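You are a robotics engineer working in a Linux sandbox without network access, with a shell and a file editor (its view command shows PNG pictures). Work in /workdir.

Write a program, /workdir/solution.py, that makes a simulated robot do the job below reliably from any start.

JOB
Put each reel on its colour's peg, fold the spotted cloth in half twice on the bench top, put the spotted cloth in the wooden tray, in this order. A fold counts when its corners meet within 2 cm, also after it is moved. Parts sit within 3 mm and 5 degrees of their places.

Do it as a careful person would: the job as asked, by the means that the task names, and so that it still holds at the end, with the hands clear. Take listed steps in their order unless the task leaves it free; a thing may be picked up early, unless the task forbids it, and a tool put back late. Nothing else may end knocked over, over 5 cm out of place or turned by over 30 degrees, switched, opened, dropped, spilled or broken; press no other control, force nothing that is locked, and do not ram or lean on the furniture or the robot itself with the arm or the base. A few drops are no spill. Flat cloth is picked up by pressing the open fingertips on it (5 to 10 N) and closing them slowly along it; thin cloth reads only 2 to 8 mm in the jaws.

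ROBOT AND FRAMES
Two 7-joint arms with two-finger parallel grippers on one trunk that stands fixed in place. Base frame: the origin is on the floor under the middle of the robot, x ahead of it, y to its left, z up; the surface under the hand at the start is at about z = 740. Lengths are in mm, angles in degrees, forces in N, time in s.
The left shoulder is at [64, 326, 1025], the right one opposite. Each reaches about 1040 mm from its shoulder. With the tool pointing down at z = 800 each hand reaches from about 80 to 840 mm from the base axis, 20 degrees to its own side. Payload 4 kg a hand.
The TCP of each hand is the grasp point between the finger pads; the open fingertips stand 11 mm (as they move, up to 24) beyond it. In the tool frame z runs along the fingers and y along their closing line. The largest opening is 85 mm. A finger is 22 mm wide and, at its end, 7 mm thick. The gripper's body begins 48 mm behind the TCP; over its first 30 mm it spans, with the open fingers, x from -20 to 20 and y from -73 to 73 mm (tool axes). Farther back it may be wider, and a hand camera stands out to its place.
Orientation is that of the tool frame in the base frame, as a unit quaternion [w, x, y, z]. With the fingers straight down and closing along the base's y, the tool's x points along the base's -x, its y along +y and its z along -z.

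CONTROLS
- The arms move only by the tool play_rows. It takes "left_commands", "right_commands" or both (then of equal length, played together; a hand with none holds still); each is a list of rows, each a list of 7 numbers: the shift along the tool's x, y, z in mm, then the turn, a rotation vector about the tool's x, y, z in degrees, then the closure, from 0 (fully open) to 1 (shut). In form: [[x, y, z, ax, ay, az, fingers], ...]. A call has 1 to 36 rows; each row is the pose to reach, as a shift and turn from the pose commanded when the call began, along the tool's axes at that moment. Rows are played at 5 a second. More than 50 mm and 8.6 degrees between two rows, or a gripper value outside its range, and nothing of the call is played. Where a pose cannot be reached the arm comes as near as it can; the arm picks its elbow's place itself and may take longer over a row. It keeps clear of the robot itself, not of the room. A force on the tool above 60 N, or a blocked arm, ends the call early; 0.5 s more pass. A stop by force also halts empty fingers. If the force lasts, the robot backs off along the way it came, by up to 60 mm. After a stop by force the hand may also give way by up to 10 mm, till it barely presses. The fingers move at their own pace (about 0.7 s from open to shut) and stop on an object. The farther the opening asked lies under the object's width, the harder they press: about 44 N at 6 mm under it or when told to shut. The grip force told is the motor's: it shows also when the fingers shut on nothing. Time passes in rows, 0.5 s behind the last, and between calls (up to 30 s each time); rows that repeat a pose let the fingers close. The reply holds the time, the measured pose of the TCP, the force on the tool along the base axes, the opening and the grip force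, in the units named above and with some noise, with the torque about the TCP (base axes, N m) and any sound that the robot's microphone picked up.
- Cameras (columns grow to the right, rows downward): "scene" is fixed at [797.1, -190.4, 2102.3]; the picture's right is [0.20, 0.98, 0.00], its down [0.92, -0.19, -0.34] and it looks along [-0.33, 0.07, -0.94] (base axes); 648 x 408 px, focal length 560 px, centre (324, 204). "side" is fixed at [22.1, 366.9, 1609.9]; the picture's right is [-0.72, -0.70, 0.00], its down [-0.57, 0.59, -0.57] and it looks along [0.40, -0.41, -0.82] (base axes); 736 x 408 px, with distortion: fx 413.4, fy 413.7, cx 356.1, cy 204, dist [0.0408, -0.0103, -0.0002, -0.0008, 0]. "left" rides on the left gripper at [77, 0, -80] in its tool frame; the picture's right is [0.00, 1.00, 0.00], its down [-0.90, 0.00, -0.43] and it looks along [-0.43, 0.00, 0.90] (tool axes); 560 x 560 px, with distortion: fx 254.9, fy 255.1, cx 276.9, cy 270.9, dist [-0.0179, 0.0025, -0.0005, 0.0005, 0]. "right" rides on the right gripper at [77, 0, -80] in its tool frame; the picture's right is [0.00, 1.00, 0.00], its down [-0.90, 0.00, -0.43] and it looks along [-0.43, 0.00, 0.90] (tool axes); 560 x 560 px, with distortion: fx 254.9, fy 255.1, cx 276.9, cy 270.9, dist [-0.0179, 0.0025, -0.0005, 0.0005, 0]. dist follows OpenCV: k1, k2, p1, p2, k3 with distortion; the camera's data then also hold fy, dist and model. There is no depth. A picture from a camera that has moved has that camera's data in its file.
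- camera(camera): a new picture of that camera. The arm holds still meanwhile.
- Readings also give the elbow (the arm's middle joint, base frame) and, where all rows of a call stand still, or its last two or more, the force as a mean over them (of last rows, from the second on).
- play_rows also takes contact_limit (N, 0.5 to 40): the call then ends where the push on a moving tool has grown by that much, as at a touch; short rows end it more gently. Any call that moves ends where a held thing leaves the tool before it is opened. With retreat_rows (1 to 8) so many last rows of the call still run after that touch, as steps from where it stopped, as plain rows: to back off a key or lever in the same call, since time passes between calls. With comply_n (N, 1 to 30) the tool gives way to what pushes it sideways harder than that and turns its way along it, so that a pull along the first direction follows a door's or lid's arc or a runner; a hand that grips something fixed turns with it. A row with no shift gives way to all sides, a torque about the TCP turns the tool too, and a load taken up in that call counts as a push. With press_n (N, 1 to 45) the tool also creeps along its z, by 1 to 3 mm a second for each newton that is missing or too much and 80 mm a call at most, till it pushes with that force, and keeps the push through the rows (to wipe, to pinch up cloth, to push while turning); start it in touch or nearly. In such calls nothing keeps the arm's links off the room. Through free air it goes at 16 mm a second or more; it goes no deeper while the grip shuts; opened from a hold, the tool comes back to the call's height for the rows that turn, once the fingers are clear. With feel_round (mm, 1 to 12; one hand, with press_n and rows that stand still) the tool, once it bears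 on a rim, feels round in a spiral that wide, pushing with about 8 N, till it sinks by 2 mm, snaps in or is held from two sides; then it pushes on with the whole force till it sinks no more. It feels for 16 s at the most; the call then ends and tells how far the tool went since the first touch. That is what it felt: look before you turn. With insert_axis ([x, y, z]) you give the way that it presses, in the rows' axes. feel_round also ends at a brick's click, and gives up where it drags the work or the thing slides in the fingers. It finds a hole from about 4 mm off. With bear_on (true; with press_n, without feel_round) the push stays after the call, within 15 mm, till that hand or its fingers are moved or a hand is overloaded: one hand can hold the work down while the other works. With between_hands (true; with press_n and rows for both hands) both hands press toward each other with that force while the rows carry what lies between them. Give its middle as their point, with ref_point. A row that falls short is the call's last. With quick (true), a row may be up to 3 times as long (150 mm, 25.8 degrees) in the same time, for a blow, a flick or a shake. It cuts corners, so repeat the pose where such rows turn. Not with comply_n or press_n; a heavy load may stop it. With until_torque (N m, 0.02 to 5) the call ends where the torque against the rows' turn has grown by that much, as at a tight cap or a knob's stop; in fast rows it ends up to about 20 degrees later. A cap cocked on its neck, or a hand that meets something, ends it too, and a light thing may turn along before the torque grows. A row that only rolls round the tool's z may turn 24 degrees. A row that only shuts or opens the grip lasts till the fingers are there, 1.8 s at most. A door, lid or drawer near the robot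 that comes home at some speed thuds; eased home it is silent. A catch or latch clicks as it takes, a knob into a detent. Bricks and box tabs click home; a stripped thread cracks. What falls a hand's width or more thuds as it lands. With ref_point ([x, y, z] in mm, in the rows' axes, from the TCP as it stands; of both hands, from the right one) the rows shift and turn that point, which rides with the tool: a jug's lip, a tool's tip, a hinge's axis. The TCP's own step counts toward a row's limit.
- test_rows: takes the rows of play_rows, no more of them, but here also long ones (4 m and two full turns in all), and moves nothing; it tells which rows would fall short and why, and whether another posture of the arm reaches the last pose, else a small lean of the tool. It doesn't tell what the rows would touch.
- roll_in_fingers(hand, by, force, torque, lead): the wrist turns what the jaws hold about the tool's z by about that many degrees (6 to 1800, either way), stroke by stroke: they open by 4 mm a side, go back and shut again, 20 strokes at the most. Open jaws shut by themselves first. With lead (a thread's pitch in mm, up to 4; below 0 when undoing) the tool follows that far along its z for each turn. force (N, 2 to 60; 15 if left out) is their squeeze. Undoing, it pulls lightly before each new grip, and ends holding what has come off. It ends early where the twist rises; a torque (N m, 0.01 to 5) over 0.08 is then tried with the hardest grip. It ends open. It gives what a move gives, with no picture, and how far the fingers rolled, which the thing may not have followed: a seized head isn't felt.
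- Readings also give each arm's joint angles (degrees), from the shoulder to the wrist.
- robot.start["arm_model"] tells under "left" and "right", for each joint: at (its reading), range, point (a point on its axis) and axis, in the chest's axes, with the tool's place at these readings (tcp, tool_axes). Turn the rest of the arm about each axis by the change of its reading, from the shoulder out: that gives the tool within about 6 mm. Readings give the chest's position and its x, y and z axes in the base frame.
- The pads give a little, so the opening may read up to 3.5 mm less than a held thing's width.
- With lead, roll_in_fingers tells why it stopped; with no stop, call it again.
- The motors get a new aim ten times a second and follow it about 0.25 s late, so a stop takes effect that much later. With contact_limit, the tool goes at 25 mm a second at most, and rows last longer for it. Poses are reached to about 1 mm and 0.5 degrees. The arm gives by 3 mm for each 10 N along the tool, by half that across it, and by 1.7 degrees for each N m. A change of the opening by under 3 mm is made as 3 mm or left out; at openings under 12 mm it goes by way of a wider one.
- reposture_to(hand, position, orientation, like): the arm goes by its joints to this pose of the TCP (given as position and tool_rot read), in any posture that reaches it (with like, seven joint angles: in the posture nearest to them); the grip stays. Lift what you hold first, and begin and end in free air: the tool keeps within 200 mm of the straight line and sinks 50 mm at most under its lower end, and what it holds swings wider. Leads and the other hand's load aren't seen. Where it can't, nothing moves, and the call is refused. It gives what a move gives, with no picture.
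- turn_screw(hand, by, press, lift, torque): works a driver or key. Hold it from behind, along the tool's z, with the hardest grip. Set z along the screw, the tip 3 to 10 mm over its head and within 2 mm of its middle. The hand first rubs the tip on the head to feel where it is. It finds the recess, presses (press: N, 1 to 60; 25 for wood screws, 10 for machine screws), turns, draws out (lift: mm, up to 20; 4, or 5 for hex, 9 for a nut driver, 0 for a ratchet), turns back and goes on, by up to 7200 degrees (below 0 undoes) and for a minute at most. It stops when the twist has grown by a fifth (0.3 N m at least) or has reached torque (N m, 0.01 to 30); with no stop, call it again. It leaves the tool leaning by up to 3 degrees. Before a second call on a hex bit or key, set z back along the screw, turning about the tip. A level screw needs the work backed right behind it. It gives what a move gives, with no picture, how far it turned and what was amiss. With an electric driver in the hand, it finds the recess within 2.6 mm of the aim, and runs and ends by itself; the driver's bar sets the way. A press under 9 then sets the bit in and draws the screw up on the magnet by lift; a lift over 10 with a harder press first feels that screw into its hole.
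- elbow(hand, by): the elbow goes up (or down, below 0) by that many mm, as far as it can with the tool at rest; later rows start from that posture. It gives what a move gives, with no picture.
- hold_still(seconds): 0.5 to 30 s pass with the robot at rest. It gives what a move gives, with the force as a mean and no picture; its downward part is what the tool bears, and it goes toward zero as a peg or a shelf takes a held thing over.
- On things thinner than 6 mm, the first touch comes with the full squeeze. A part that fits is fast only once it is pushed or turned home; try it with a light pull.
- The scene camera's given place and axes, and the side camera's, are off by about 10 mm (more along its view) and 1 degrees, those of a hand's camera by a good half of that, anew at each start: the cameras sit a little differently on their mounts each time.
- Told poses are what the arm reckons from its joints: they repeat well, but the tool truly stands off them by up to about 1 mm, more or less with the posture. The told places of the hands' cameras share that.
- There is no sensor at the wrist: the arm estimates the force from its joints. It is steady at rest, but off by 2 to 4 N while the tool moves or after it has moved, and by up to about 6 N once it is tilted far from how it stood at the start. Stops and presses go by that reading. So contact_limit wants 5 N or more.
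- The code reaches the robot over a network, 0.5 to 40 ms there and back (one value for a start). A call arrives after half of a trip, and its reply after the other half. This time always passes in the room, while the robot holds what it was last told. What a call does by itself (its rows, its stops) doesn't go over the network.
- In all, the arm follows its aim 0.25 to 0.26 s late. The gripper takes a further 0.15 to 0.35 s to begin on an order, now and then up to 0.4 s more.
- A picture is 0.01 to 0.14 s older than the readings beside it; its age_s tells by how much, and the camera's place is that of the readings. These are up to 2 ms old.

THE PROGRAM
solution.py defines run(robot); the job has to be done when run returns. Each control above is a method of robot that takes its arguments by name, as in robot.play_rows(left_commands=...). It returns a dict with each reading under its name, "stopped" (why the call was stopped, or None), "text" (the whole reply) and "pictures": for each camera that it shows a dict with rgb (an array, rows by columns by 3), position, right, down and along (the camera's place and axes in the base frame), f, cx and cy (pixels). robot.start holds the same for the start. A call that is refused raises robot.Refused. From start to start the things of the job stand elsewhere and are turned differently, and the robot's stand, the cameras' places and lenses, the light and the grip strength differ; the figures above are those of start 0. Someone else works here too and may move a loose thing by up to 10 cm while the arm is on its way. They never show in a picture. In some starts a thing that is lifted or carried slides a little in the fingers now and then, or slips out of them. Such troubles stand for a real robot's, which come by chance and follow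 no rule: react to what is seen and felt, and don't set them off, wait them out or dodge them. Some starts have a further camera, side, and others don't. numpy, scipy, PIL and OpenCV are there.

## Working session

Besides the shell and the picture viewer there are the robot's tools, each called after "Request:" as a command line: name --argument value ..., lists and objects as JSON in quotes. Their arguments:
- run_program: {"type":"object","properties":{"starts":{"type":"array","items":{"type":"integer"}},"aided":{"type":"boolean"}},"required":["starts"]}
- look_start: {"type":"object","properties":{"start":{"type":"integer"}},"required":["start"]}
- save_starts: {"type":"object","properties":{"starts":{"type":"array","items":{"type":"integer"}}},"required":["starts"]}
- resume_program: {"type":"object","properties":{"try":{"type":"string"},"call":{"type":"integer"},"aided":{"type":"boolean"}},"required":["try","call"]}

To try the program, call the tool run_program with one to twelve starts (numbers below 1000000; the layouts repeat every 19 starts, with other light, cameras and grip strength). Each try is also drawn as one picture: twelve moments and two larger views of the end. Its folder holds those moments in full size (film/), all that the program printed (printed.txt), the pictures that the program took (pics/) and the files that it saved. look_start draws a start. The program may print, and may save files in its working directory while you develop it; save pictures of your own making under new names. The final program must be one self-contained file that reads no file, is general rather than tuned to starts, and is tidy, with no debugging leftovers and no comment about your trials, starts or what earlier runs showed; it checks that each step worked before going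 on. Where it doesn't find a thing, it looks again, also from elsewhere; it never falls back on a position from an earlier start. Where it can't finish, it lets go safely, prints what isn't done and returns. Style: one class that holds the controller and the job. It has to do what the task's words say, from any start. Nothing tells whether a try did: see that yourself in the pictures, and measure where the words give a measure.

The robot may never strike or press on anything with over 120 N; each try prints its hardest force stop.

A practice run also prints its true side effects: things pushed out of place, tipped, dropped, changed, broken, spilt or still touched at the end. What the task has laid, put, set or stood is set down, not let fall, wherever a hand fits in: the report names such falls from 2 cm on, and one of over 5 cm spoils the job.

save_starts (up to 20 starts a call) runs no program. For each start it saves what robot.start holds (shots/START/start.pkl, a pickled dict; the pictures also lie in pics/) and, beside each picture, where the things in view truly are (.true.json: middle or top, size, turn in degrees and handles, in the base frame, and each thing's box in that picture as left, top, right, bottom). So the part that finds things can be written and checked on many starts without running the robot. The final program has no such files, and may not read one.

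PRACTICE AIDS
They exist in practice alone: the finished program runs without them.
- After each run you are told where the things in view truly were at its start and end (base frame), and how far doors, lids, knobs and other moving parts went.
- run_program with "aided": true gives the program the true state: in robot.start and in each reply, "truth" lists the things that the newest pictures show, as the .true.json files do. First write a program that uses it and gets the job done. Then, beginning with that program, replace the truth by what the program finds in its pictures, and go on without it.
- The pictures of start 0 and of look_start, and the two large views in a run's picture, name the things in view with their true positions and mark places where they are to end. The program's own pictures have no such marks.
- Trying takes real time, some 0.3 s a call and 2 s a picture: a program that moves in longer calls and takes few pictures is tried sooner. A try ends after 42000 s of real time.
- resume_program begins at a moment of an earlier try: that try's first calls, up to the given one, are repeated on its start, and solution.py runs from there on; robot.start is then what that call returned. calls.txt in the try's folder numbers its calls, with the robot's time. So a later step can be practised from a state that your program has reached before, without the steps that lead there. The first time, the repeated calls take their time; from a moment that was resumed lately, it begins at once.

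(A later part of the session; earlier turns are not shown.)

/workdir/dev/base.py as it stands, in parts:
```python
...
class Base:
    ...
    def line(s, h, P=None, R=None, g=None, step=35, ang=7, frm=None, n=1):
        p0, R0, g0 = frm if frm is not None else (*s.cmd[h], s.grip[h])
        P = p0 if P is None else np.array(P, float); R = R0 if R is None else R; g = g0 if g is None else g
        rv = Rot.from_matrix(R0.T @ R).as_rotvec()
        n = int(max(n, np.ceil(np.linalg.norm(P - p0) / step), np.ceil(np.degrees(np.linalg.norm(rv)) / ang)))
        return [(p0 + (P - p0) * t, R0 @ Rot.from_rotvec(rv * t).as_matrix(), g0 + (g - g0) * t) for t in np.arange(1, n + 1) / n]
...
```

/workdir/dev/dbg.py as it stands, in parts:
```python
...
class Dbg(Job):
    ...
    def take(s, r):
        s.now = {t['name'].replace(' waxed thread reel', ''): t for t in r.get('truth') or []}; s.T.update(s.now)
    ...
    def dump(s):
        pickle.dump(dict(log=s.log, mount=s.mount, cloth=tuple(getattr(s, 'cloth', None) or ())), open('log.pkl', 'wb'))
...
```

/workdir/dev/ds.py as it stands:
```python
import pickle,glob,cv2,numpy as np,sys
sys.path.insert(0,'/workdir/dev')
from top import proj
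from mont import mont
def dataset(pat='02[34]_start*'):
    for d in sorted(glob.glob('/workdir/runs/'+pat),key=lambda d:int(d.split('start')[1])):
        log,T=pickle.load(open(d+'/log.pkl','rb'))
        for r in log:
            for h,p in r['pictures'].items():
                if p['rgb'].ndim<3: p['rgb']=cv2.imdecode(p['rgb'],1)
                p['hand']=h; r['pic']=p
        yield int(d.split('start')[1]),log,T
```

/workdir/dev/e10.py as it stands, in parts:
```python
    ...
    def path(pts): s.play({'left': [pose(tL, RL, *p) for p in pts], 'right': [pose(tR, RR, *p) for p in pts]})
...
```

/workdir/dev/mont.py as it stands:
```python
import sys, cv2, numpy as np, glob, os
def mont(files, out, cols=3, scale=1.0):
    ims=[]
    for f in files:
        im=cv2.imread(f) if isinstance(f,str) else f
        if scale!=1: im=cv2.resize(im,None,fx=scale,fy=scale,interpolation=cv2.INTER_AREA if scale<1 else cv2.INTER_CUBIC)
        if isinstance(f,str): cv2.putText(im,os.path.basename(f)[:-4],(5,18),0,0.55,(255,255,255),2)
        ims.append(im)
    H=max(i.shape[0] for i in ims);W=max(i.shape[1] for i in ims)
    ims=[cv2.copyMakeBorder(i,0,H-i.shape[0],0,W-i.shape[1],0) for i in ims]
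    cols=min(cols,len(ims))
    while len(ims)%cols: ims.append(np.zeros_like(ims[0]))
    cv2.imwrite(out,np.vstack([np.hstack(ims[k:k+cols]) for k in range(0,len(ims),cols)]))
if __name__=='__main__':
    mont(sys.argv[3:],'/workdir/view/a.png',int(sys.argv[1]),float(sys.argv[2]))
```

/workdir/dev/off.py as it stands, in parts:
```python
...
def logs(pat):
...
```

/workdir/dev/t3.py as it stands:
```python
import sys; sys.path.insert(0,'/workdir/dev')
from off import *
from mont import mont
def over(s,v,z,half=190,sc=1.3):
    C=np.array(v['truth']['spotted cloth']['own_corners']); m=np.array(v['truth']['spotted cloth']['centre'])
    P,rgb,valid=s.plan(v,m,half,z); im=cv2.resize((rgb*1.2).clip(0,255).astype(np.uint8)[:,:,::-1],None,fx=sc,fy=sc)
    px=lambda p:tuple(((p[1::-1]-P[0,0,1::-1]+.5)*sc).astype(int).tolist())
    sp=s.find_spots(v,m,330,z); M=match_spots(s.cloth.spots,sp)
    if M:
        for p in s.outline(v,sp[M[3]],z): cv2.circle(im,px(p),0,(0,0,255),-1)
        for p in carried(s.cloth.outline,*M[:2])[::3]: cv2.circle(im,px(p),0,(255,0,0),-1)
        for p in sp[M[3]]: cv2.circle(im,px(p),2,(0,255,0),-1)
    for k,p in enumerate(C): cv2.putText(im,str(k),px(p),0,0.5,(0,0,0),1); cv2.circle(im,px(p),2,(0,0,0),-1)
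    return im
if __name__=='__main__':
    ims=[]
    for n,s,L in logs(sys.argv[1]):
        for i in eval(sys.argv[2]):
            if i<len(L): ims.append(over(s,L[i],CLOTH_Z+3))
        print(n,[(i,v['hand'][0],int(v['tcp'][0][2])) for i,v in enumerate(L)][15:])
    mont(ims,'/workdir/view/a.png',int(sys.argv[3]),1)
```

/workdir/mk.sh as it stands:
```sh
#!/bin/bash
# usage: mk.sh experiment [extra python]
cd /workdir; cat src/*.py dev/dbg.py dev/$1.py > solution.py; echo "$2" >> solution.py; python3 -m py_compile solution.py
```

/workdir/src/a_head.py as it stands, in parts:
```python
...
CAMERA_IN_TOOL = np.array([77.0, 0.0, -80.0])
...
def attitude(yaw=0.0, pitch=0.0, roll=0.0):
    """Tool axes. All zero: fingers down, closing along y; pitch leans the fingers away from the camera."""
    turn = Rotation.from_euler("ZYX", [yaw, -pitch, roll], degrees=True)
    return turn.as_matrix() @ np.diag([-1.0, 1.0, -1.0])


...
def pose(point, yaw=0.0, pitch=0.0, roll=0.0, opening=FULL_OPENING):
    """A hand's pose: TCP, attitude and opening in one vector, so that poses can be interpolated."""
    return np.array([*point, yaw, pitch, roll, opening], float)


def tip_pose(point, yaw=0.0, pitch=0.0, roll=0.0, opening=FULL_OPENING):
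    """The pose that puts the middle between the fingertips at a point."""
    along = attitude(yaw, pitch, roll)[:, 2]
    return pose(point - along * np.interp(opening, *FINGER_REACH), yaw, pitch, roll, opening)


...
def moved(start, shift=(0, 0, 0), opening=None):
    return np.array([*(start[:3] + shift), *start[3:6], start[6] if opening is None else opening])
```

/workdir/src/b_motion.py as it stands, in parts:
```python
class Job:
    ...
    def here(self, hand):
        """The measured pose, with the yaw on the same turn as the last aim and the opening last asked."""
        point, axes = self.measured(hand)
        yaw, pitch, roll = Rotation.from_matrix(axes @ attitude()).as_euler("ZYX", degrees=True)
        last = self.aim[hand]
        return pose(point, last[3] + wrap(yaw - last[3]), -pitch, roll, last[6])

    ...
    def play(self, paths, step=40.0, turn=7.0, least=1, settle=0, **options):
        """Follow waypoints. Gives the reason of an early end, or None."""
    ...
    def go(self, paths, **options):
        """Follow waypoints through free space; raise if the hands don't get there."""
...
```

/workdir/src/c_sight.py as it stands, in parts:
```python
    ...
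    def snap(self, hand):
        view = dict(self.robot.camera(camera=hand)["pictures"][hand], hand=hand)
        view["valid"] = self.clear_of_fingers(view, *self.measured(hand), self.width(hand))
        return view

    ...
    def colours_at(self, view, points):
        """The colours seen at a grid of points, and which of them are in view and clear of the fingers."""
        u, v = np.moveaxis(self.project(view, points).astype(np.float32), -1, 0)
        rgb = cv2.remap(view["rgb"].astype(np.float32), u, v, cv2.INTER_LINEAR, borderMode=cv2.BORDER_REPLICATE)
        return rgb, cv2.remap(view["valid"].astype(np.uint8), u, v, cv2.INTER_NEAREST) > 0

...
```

```bash
cd /workdir; python3 dev/t3.py '041_start[0179]' '(25,29)' 4 >/dev/null; grep -il "force" runs/041_start7/*; sed -n '72,87p' runs/041_start7/calls.txt | tr '\n' ';'
cat > dev/x_t.py <<'E'
def run(robot):
    s = Dbg(robot); s.aim['left'] = pose([0,0,0], 90); s.aim['right'] = pose([0,0,0], -90)
    def st(tag):
        s.take(robot.camera(camera='scene')); T = s.T['spotted cloth']; C = np.array(T['own_corners']).astype(int)
        print(tag, (C[[0, 2, 3]] - C[1])[:, :2].tolist(), C[1, :2], T['top_z'] - 740); return C, np.array(T['corners'])
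    C, B = st('start')
    x0 = B[:, 0].min()
    for z in (15, 12, 10, 8.5):
        a = np.array([x0 - 20, C[2, 1] - 45, 740 + z])
        s.go({'right': [tip_pose(a + Z * 60, 0, opening=50), tip_pose(a, 0, opening=50)]}, settle=1)
        s.go({'right': tip_pose(a + X * 130, 0, opening=50)}, step=10)
        f = s.state['right_force']
        s.go({'right': tip_pose(a + X * 130 + Z * 90, 0, opening=50)}); st(f'{z} {f}'); s.snap('right')
    s.dump()
E
./mk.sh x_t
```

```text
runs/041_start7/solution.py
72 130.2 s play_rows;73 131.6 s play_rows;74 133.3 s play_rows;75 138.0 s play_rows;76 139.3 s play_rows;77 143.4 s play_rows;78 147.1 s play_rows;79 151.7 s play_rows;80 152.6 s play_rows;81 154.1 s play_rows;82 155.2 s play_rows;83 158.7 s play_rows;84 160.2 s play_rows;85 160.2 s camera;86 163.8 s play_rows;87 163.8 s camera;grep: runs/041_start7/film: Is a directory
grep: runs/041_start7/pics: Is a directory
```

View /workdir/view/a.png

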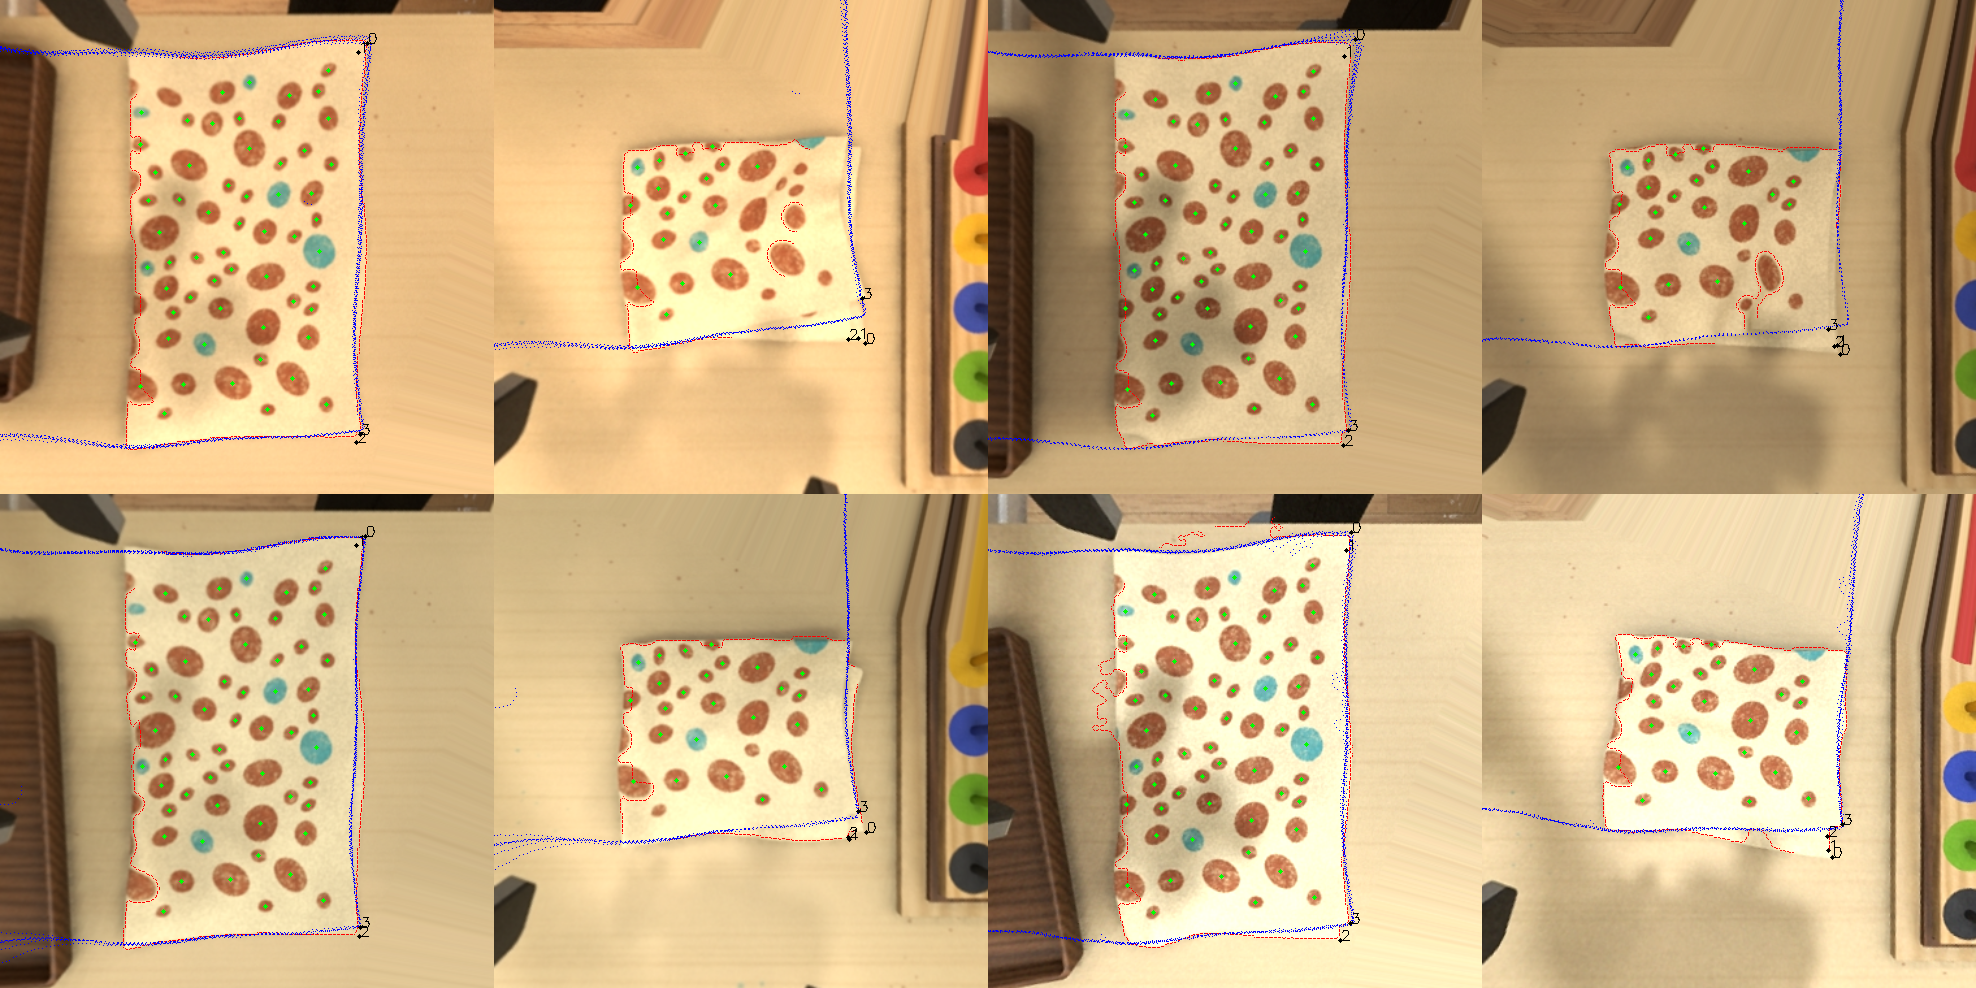

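Request:
resume_program --try "041_start3" --call 87 --aided true

```text
start 3: the program ran to its end; ended at 182 s after 21 calls; force stops 0; side effects: none; picture: runs/042_start3/film.png
truly, at the start (base frame, mm): red waxed thread reel middle [385.0, 145.0, 769.0], turned -90.0 degrees; yellow waxed thread reel middle [543.0, 57.0, 760.0], turned -76.0 degrees; blue waxed thread reel middle [217.0, 138.0, 754.0], turned -93.0 degrees; green waxed thread reel middle [313.0, 200.0, 760.0], turned -44.0 degrees; black waxed thread reel middle [444.0, 145.0, 769.0], turned -90.0 degrees; spotted cloth middle [462.0, -204.0, 741.0], its own corners [[321.0, -5.0, 741.0], [295.0, -366.0, 741.0], [594.0, -396.0, 741.0], [620.0, -35.0, 742.0]], 100% lying open; bench top top [585.0, -255.0, 740.0], turned -90.0 degrees; sewing tray top [384.0, -513.0, 745.0], turned -85.0 degrees; reel stand middle [385.0, 60.0, 771.0], turned -90.0 degrees; reel board middle [385.0, 100.0, 747.0], turned -90.0 degrees; wooden tray middle [384.0, -513.0, 752.0], turned -85.0 degrees
truly, at the end (base frame, mm): red waxed thread reel middle [385.0, 145.0, 769.0], turned -90.0 degrees; yellow waxed thread reel middle [543.0, 57.0, 760.0], turned -76.0 degrees; blue waxed thread reel middle [217.0, 138.0, 754.0], turned -93.0 degrees; green waxed thread reel middle [313.0, 200.0, 760.0], turned -44.0 degrees; black waxed thread reel middle [444.0, 145.0, 769.0], turned -90.0 degrees; spotted cloth middle [490.0, -117.0, 744.0], its own corners [[599.0, -70.0, 741.0], [596.0, -76.0, 743.0], [594.0, -83.0, 744.0], [577.0, -61.0, 748.0]], 27% lying open; bench top top [585.0, -255.0, 740.0], turned -90.0 degrees; sewing tray top [384.0, -513.0, 745.0], turned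 -85.0 degrees; reel stand middle [385.0, 60.0, 771.0], turned -90.0 degrees; reel board middle [385.0, 100.0, 747.0], turned -90.0 degrees
start [[-1, 5], [0, -7], [-30, 3]] [459 -22] 22.0
15 [0.2, 0.6, -1.1] [[1, 6], [-1, -7], [-22, 11]] [508 -50] 23.0
12 [0.1, -1.1, 0.8] [[2, 5], [-2, -8], [-20, 13]] [577 -66] 23.0
10 [1.1, -0.9, 0.3] [[2, 6], [-2, -7], [-20, 14]] [585 -70] 23.0
8.5 [1.1, 0.0, -1.9] [[3, 6], [-2, -7], [-19, 15]] [596 -76] 23.0
```

```bash
cd /workdir; python3 - <<'E'
import sys; sys.path.insert(0,'dev')
from off import *
for n,s,L in logs('041*'):
    print(n, L[25]['truth']['spotted cloth']['top_z'], end='; ')
E
cat > dev/x_t.py <<'E'
def run(robot):
    s = Dbg(robot); s.aim['left'] = pose([0,0,0], 90); s.aim['right'] = pose([0,0,0], -90)
    def st(tag):
        s.take(robot.camera(camera='scene')); T = s.T['spotted cloth']; C = np.array(T['own_corners']).astype(int)
        print(tag, (C[[0, 2, 3]] - C[1])[:, :2].tolist(), C[1, :2], T['top_z'] - 740); return C, np.array(T['corners'])
    C, B = st('start')
    a = np.array([C[1, 0] - 70, C[1, 1] + 18, 742.])
    s.go({'right': [tip_pose(a + Z * 80, -90, opening=85), tip_pose(a, -90, opening=85)]}, settle=1)
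    s.go({'right': tip_pose(a - Y * 125, -90, opening=85)}, step=10)
    s.go({'right': [tip_pose(a - Y * 115 + Z * 100, -90, opening=85), pose([450, -550, 950], -90)]})
    C, B = st('pushed')
    x0 = B[:, 0].min()
    for d, h, p in ((70, 42, 52), (100, 40, 55)):
        cam = np.array([x0 + 30, C[1, 1] + d, 740 + h])
        t = pose(cam - attitude(270, p) @ CAMERA_IN_TOOL, 270, p)
        s.go({'left': moved(t, Z * 120)}); print(s.play({'left': t}, step=12, contact_limit=12)); s.snap('left')
    s.dump()
E
./mk.sh x_t
```

```text
0 752.0; 1 754.0; 2 753.0; 3 753.0; 5 753.0; 6 753.0; 7 754.0; 8 753.0; 9 760.0; 11 753.0; 12 753.0; 13 757.0; 
```

Request:
resume_program --try "041_start3" --call 87 --aided true

```text
start 3: the program ran to its end; ended at 185 s after 12 calls; force stops 0; side effects: none; picture: runs/043_start3/film.png
truly, at the start (base frame, mm): red waxed thread reel middle [385.0, 145.0, 769.0], turned -90.0 degrees; yellow waxed thread reel middle [543.0, 57.0, 760.0], turned -76.0 degrees; blue waxed thread reel middle [217.0, 138.0, 754.0], turned -93.0 degrees; green waxed thread reel middle [313.0, 200.0, 760.0], turned -44.0 degrees; black waxed thread reel middle [444.0, 145.0, 769.0], turned -90.0 degrees; spotted cloth middle [462.0, -204.0, 741.0], its own corners [[321.0, -5.0, 741.0], [295.0, -366.0, 741.0], [594.0, -396.0, 741.0], [620.0, -35.0, 742.0]], 100% lying open; bench top top [585.0, -255.0, 740.0], turned -90.0 degrees; sewing tray top [384.0, -513.0, 745.0], turned -85.0 degrees; reel stand middle [385.0, 60.0, 771.0], turned -90.0 degrees; reel board middle [385.0, 100.0, 747.0], turned -90.0 degrees; wooden tray middle [384.0, -513.0, 752.0], turned -85.0 degrees
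truly, at the end (base frame, mm): yellow waxed thread reel middle [543.0, 57.0, 760.0], turned -76.0 degrees; blue waxed thread reel middle [217.0, 138.0, 754.0], turned -93.0 degrees; green waxed thread reel middle [313.0, 200.0, 760.0], turned -44.0 degrees; black waxed thread reel middle [444.0, 145.0, 769.0], turned -90.0 degrees; spotted cloth middle [386.0, -223.0, 744.0], its own corners [[457.0, -128.0, 741.0], [457.0, -134.0, 743.0], [459.0, -141.0, 744.0], [428.0, -130.0, 748.0]], 27% lying open; bench top top [585.0, -255.0, 740.0], turned -90.0 degrees; sewing tray top [384.0, -513.0, 745.0], turned -85.0 degrees; reel stand middle [385.0, 60.0, 771.0], turned -90.0 degrees; wooden tray middle [384.0, -513.0, 752.0], turned -85.0 degrees; reel board middle [385.0, 100.0, 747.0], turned -90.0 degrees; teal t-shirt middle [579.0, -746.0, 772.0], its own corners (two of the hem, then the upper outer ends) [[492.0, -753.0, 742.0], [564.0, -741.0, 741.0], [624.0, -844.0, 741.0], [520.0, -670.0, 741.0]], the middle of its top edge [666.0, -769.0, 742.0], 21% lying open
start [[-1, 5], [0, -7], [-30, 3]] [459 -22] 22.0
pushed [[0, 6], [2, -7], [-29, 4]] [ 457 -134] 22.0
None
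None
```

```bash
cd /workdir; python3 - <<'E'
import sys; sys.path.insert(0,'dev')
from off import *
from mont import mont
for n,s,L in logs('043*'):
    ims=[]
    for v in L:
        C=np.array(v['truth']['spotted cloth']['own_corners']); y=C[1,1]
        z,x=np.mgrid[790:725:-1/8,490:290:-1/8]
        rgb,_=s.colours_at(v,np.stack([x,np.full(x.shape,y),z],-1)); im=((rgb-40)*1.7).clip(0,255).astype(np.uint8)[:,:,::-1].copy()
        for k in range(0,200,10): cv2.line(im,(k*8,0),(k*8,12),(0,0,255),1)
        ims.append(im)
    mont(ims,'/workdir/view/a.png',1,1)
E
```

```text
(no output)
```

View /workdir/view/a.png

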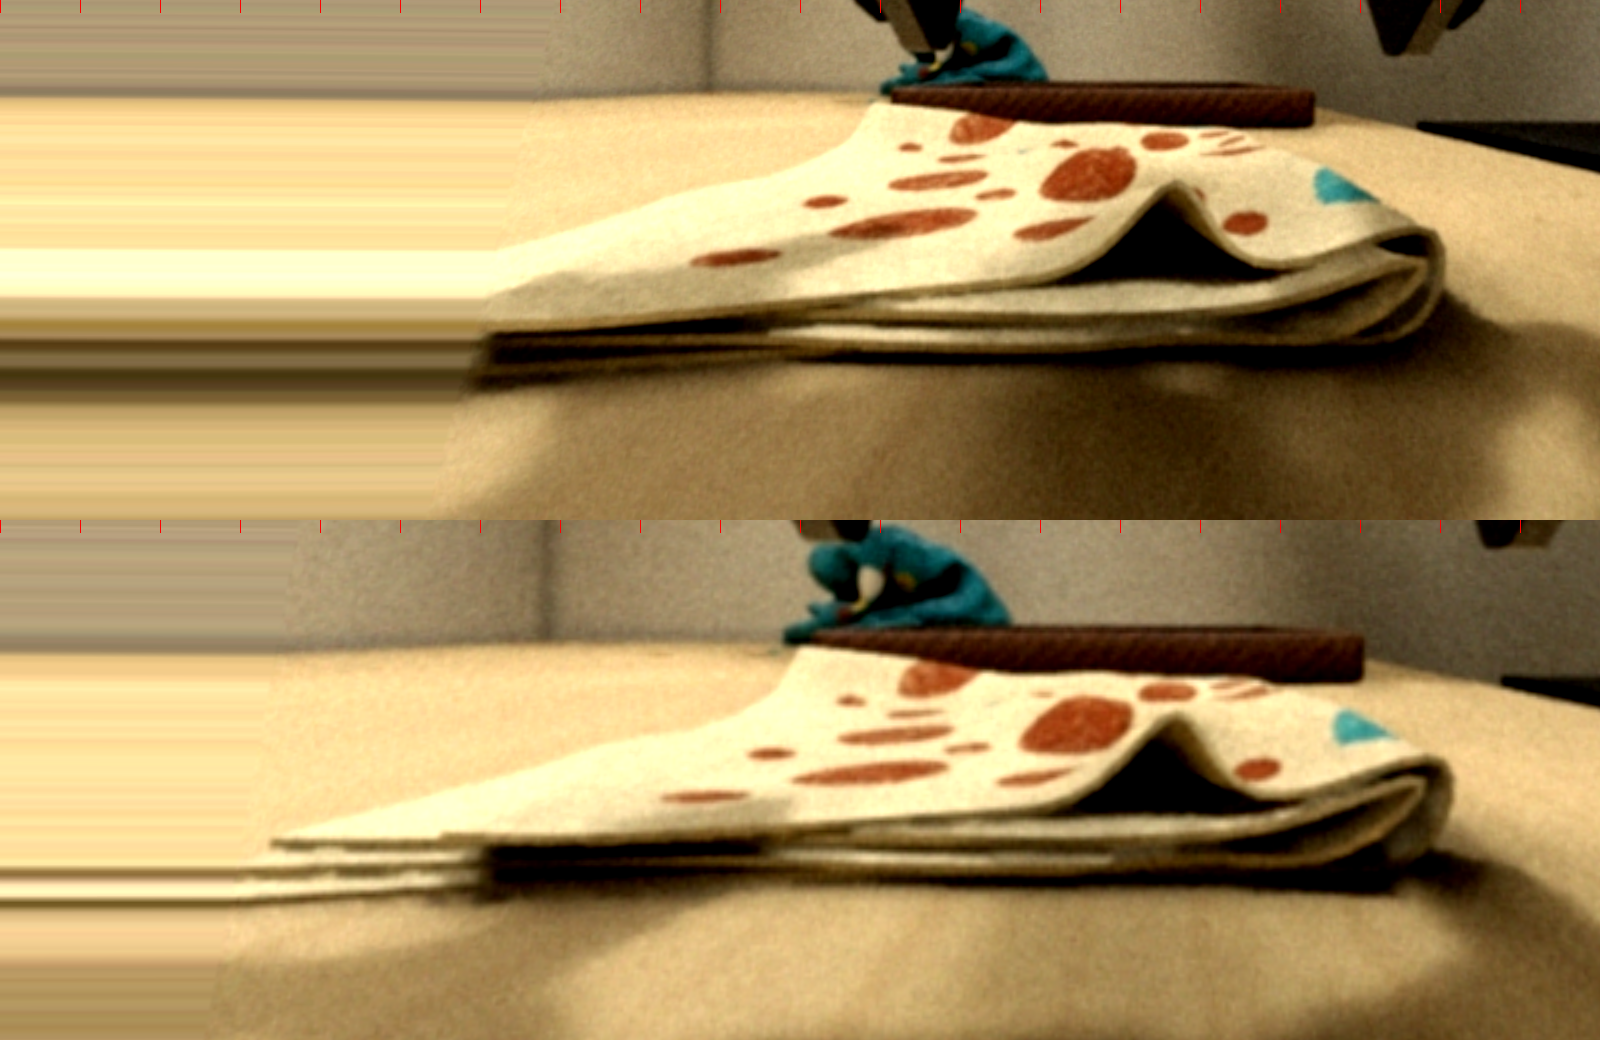

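```bash
cd /workdir; cat > dev/x_t.py <<'E'
def run(robot):
    s = Dbg(robot); s.aim['left'] = pose([0,0,0], 90); s.aim['right'] = pose([0,0,0], -90)
    def st(tag):
        s.take(robot.camera(camera='scene')); T = s.T['spotted cloth']; C = np.array(T['own_corners']).astype(int)
        print(tag, (C[[0, 2, 3]] - C[1])[:, :2].tolist(), C[1, :2], T['top_z'] - 740); return C, np.array(T['corners'])
    C, B = st('start')
    a = np.array([C[3, 0] - 22, C[3, 1] - 25, 740.])
    s.go({'right': [tip_pose(a + Z * 80, -90, opening=0), tip_pose(a + Z * 14, -90, opening=0)]}, settle=2); f0 = s.state['right_force'][2]
    for z in (11, 10, 9, 8, 7, 6):
        s.go({'right': tip_pose(a + Z * z, -90, opening=0)}, settle=2); f = s.state['right_force'][2] - f0
        a = a + X * 8
        s.go({'right': tip_pose(a + Z * z, -90, opening=0)}, step=3); st(f'{z} {f:.1f}')
    s.go({'right': tip_pose(a + Z * 80, -90, opening=0)}); st('end')
    s.dump()
E
./mk.sh x_t
```

```text
(no output)
```

Request:
resume_program --try "041_start3" --call 87 --aided true

```text
start 3: the program ran to its end; ended at 174 s after 22 calls; force stops 0; side effects: none; picture: runs/044_start3/film.png
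truly, at the start (base frame, mm): red waxed thread reel middle [385.0, 145.0, 769.0], turned -90.0 degrees; yellow waxed thread reel middle [543.0, 57.0, 760.0], turned -76.0 degrees; blue waxed thread reel middle [217.0, 138.0, 754.0], turned -93.0 degrees; green waxed thread reel middle [313.0, 200.0, 760.0], turned -44.0 degrees; black waxed thread reel middle [444.0, 145.0, 769.0], turned -90.0 degrees; spotted cloth middle [462.0, -204.0, 741.0], its own corners [[321.0, -5.0, 741.0], [295.0, -366.0, 741.0], [594.0, -396.0, 741.0], [620.0, -35.0, 742.0]], 100% lying open; bench top top [585.0, -255.0, 740.0], turned -90.0 degrees; sewing tray top [384.0, -513.0, 745.0], turned -85.0 degrees; reel stand middle [385.0, 60.0, 771.0], turned -90.0 degrees; reel board middle [385.0, 100.0, 747.0], turned -90.0 degrees; wooden tray middle [384.0, -513.0, 752.0], turned -85.0 degrees
truly, at the end (base frame, mm): red waxed thread reel middle [385.0, 145.0, 769.0], turned -90.0 degrees; yellow waxed thread reel middle [543.0, 57.0, 760.0], turned -76.0 degrees; blue waxed thread reel middle [217.0, 138.0, 754.0], turned -93.0 degrees; green waxed thread reel middle [313.0, 200.0, 760.0], turned -44.0 degrees; black waxed thread reel middle [444.0, 145.0, 769.0], turned -90.0 degrees; spotted cloth middle [388.0, -112.0, 744.0], its own corners [[458.0, -17.0, 741.0], [459.0, -22.0, 743.0], [459.0, -29.0, 744.0], [429.0, -19.0, 748.0]], 27% lying open; bench top top [585.0, -255.0, 740.0], turned -90.0 degrees; sewing tray top [384.0, -513.0, 745.0], turned -85.0 degrees; reel stand middle [385.0, 60.0, 771.0], turned -90.0 degrees; reel board middle [385.0, 100.0, 747.0], turned -90.0 degrees
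start [[-1, 5], [0, -7], [-30, 3]] [459 -22] 22.0
11 1.7 [[-1, 5], [0, -7], [-30, 3]] [459 -22] 22.0
10 0.4 [[-1, 5], [0, -7], [-30, 3]] [459 -22] 22.0
9 1.1 [[-1, 5], [0, -7], [-30, 3]] [459 -22] 22.0
8 1.3 [[-1, 5], [0, -7], [-30, 3]] [459 -22] 22.0
7 -0.4 [[-1, 5], [0, -7], [-30, 3]] [459 -22] 22.0
6 0.8 [[-1, 5], [0, -7], [-30, 3]] [459 -22] 22.0
end [[-1, 5], [0, -7], [-30, 3]] [459 -22] 22.0
```

```bash
cd /workdir; sed -i 's/(11, 10, 9, 8, 7, 6)/(5.3, 4.6, 3.9, 3.2, 2.5, 1.8)/' dev/x_t.py; ./mk.sh x_t
```

```text
(no output)
```

Request:
resume_program --try "041_start3" --call 87 --aided true

```text
start 3: the program ran to its end; ended at 174 s after 22 calls; force stops 0; side effects: none; picture: runs/045_start3/film.png
truly, at the start (base frame, mm): red waxed thread reel middle [385.0, 145.0, 769.0], turned -90.0 degrees; yellow waxed thread reel middle [543.0, 57.0, 760.0], turned -76.0 degrees; blue waxed thread reel middle [217.0, 138.0, 754.0], turned -93.0 degrees; green waxed thread reel middle [313.0, 200.0, 760.0], turned -44.0 degrees; black waxed thread reel middle [444.0, 145.0, 769.0], turned -90.0 degrees; spotted cloth middle [462.0, -204.0, 741.0], its own corners [[321.0, -5.0, 741.0], [295.0, -366.0, 741.0], [594.0, -396.0, 741.0], [620.0, -35.0, 742.0]], 100% lying open; bench top top [585.0, -255.0, 740.0], turned -90.0 degrees; sewing tray top [384.0, -513.0, 745.0], turned -85.0 degrees; reel stand middle [385.0, 60.0, 771.0], turned -90.0 degrees; reel board middle [385.0, 100.0, 747.0], turned -90.0 degrees; wooden tray middle [384.0, -513.0, 752.0], turned -85.0 degrees
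truly, at the end (base frame, mm): red waxed thread reel middle [385.0, 145.0, 769.0], turned -90.0 degrees; yellow waxed thread reel middle [543.0, 57.0, 760.0], turned -76.0 degrees; blue waxed thread reel middle [217.0, 138.0, 754.0], turned -93.0 degrees; green waxed thread reel middle [313.0, 200.0, 760.0], turned -44.0 degrees; black waxed thread reel middle [444.0, 145.0, 769.0], turned -90.0 degrees; spotted cloth middle [426.0, -107.0, 744.0], its own corners [[507.0, -21.0, 741.0], [507.0, -27.0, 743.0], [507.0, -34.0, 744.0], [478.0, -20.0, 748.0]], 27% lying open; bench top top [585.0, -255.0, 740.0], turned -90.0 degrees; sewing tray top [384.0, -513.0, 745.0], turned -85.0 degrees; reel stand middle [385.0, 60.0, 771.0], turned -90.0 degrees; reel board middle [385.0, 100.0, 747.0], turned -90.0 degrees
start [[-1, 5], [0, -7], [-30, 3]] [459 -22] 22.0
5.3 2.5 [[0, 6], [1, -7], [-29, 5]] [467 -24] 22.0
4.6 1.4 [[0, 5], [0, -8], [-30, 5]] [474 -25] 22.0
3.9 2.9 [[0, 6], [0, -7], [-30, 7]] [483 -28] 22.0
3.2 7.0 [[0, 6], [0, -7], [-30, 7]] [491 -26] 22.0
2.5 8.7 [[0, 5], [-1, -7], [-30, 7]] [499 -27] 22.0
1.8 14.1 [[0, 6], [-1, -7], [-30, 7]] [507 -26] 22.0
end [[0, 6], [0, -7], [-29, 7]] [507 -27] 22.0
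```

```bash
cd /workdir; cat > dev/x_t.py <<'E'
def run(robot):
    s = Dbg(robot); s.aim['left'] = pose([0,0,0], 90); s.aim['right'] = pose([0,0,0], -90)
    def st(tag):
        s.take(robot.camera(camera='scene')); T = s.T['spotted cloth']; C = np.array(T['own_corners']).astype(int)
        print(tag, (C[[0, 2, 3]] - C[1])[:, :2].tolist(), C[1, :2], T['top_z'] - 740); return C, np.array(T['corners'])
    C, B = st('start')
    a = np.array([C[1, 0] - 70, C[1, 1] - 60, 744.])
    s.go({'right': [tip_pose(a + Z * 80, -90, opening=50), tip_pose(a, -90, opening=50)]}, settle=1)
    s.go({'right': tip_pose(a - Y * 105, -90, opening=50)}, step=10)
    def side():
        s.go({'right': [moved(s.here('right'), Z * 100), pose([450, -550, 950], -90)]})
        C, B = st('side'); cam = np.array([C[1, 0] - 90, C[1, 1] + 95, 780])
        t = pose(cam - attitude(270, 55) @ CAMERA_IN_TOOL, 270, 55)
        s.go({'left': moved(t, Z * 120)}); s.play({'left': t}, step=12, contact_limit=12); s.snap('left'); s.go({'left': moved(t, Z * 120 + Y * 200)})
        return C
    C = side()
    for dy in (-14, -50, -90):
        a = np.array([C[1, 0] - 142, C[1, 1] + dy, 740.])
        s.go({'right': [tip_pose(a + Z * 60, 0, opening=0), tip_pose(a + Z * 25, 0, opening=0)]})
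        s.go({'right': tip_pose(a + Z * 3, 0, opening=0)}, step=4, settle=2); st(f'pressed {s.state["right_force"]}')
        s.go({'right': tip_pose(a + Z * 40, 0, opening=0)}, step=8); st('up')
    C = side()
    s.dump()
E
./mk.sh x_t
cat > dev/side.py <<'E'
import sys; sys.path.insert(0,'dev')
from off import *
from mont import mont
ims=[]
for n,s,L in logs(sys.argv[1]):
    for v in L:
        C=np.array(v['truth']['spotted cloth']['own_corners']); y=C[1,1]; x1=C[1,0]
        z,x=np.mgrid[775:728:-1/7,x1+15:x1-165:-1/7]
        rgb,_=s.colours_at(v,np.stack([x,np.full(x.shape,y),z],-1)); im=((rgb-40)*1.5).clip(0,255).astype(np.uint8)[:,:,::-1].copy()
        for k in range(0,200,10): cv2.line(im,(k*7,0),(k*7,12),(0,0,255),1)
        ims.append(im)
mont(ims,'/workdir/view/a.png',1,1)
E
```

```text
(no output)
```

Request:
resume_program --try "039_start3" --call 87 --aided true

```text
start 3: the program ran to its end; ended at 211 s after 31 calls; force stops 0; side effects: none; picture: runs/046_start3/film.png
truly, at the start (base frame, mm): red waxed thread reel middle [385.0, 145.0, 769.0], turned -90.0 degrees; yellow waxed thread reel middle [543.0, 57.0, 760.0], turned -76.0 degrees; blue waxed thread reel middle [217.0, 138.0, 754.0], turned -93.0 degrees; green waxed thread reel middle [313.0, 200.0, 760.0], turned -44.0 degrees; black waxed thread reel middle [444.0, 145.0, 769.0], turned -90.0 degrees; spotted cloth middle [462.0, -204.0, 741.0], its own corners [[321.0, -5.0, 741.0], [295.0, -366.0, 741.0], [594.0, -396.0, 741.0], [620.0, -35.0, 742.0]], 100% lying open; bench top top [585.0, -255.0, 740.0], turned -90.0 degrees; sewing tray top [384.0, -513.0, 745.0], turned -85.0 degrees; reel stand middle [385.0, 60.0, 771.0], turned -90.0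 degrees; reel board middle [385.0, 100.0, 747.0], turned -90.0 degrees; wooden tray middle [384.0, -513.0, 752.0], turned -85.0 degrees
truly, at the end (base frame, mm): red waxed thread reel middle [385.0, 145.0, 769.0], turned -90.0 degrees; yellow waxed thread reel middle [543.0, 57.0, 760.0], turned -76.0 degrees; blue waxed thread reel middle [217.0, 138.0, 754.0], turned -93.0 degrees; green waxed thread reel middle [313.0, 200.0, 760.0], turned -44.0 degrees; black waxed thread reel middle [444.0, 145.0, 769.0], turned -90.0 degrees; spotted cloth middle [389.0, -213.0, 744.0], its own corners [[452.0, -110.0, 741.0], [463.0, -128.0, 742.0], [464.0, -132.0, 744.0], [454.0, -131.0, 748.0]], 28% lying open; bench top top [585.0, -255.0, 740.0], turned -90.0 degrees; sewing tray top [384.0, -513.0, 745.0], turned -85.0 degrees; reel stand middle [385.0, 60.0, 771.0], turned -90.0 degrees; reel board middle [385.0, 100.0, 747.0], turned -90.0 degrees; wooden tray middle [384.0, -513.0, 752.0], turned -85.0 degrees; teal t-shirt middle [579.0, -746.0, 772.0], its own corners (two of the hem, then the upper outer ends) [[492.0, -753.0, 742.0], [564.0, -741.0, 741.0], [624.0, -844.0, 741.0], [520.0, -670.0, 741.0]], the middle of its top edge [666.0, -769.0, 742.0], 21% lying open
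start [[-12, 19], [1, -3], [-7, -2]] [462 -25] 30.0
side [[-11, 18], [1, -4], [-6, -3]] [ 463 -128] 30.0
pressed [2.3, 0.5, 3.8] [[-11, 18], [1, -4], [-7, -3]] [ 463 -128] 33.0
up [[-11, 18], [1, -4], [-7, -3]] [ 463 -128] 33.0
pressed [3.1, -0.4, 2.8] [[-11, 19], [1, -3], [-8, -2]] [ 463 -129] 36.0
up [[-11, 18], [1, -4], [-8, -3]] [ 463 -128] 35.0
pressed [1.1, -0.9, 0.1] [[-11, 19], [1, -3], [-9, -2]] [ 463 -129] 36.0
up [[-11, 18], [1, -4], [-9, -3]] [ 463 -128] 34.0
side [[-11, 18], [1, -4], [-9, -3]] [ 463 -128] 34.0
```

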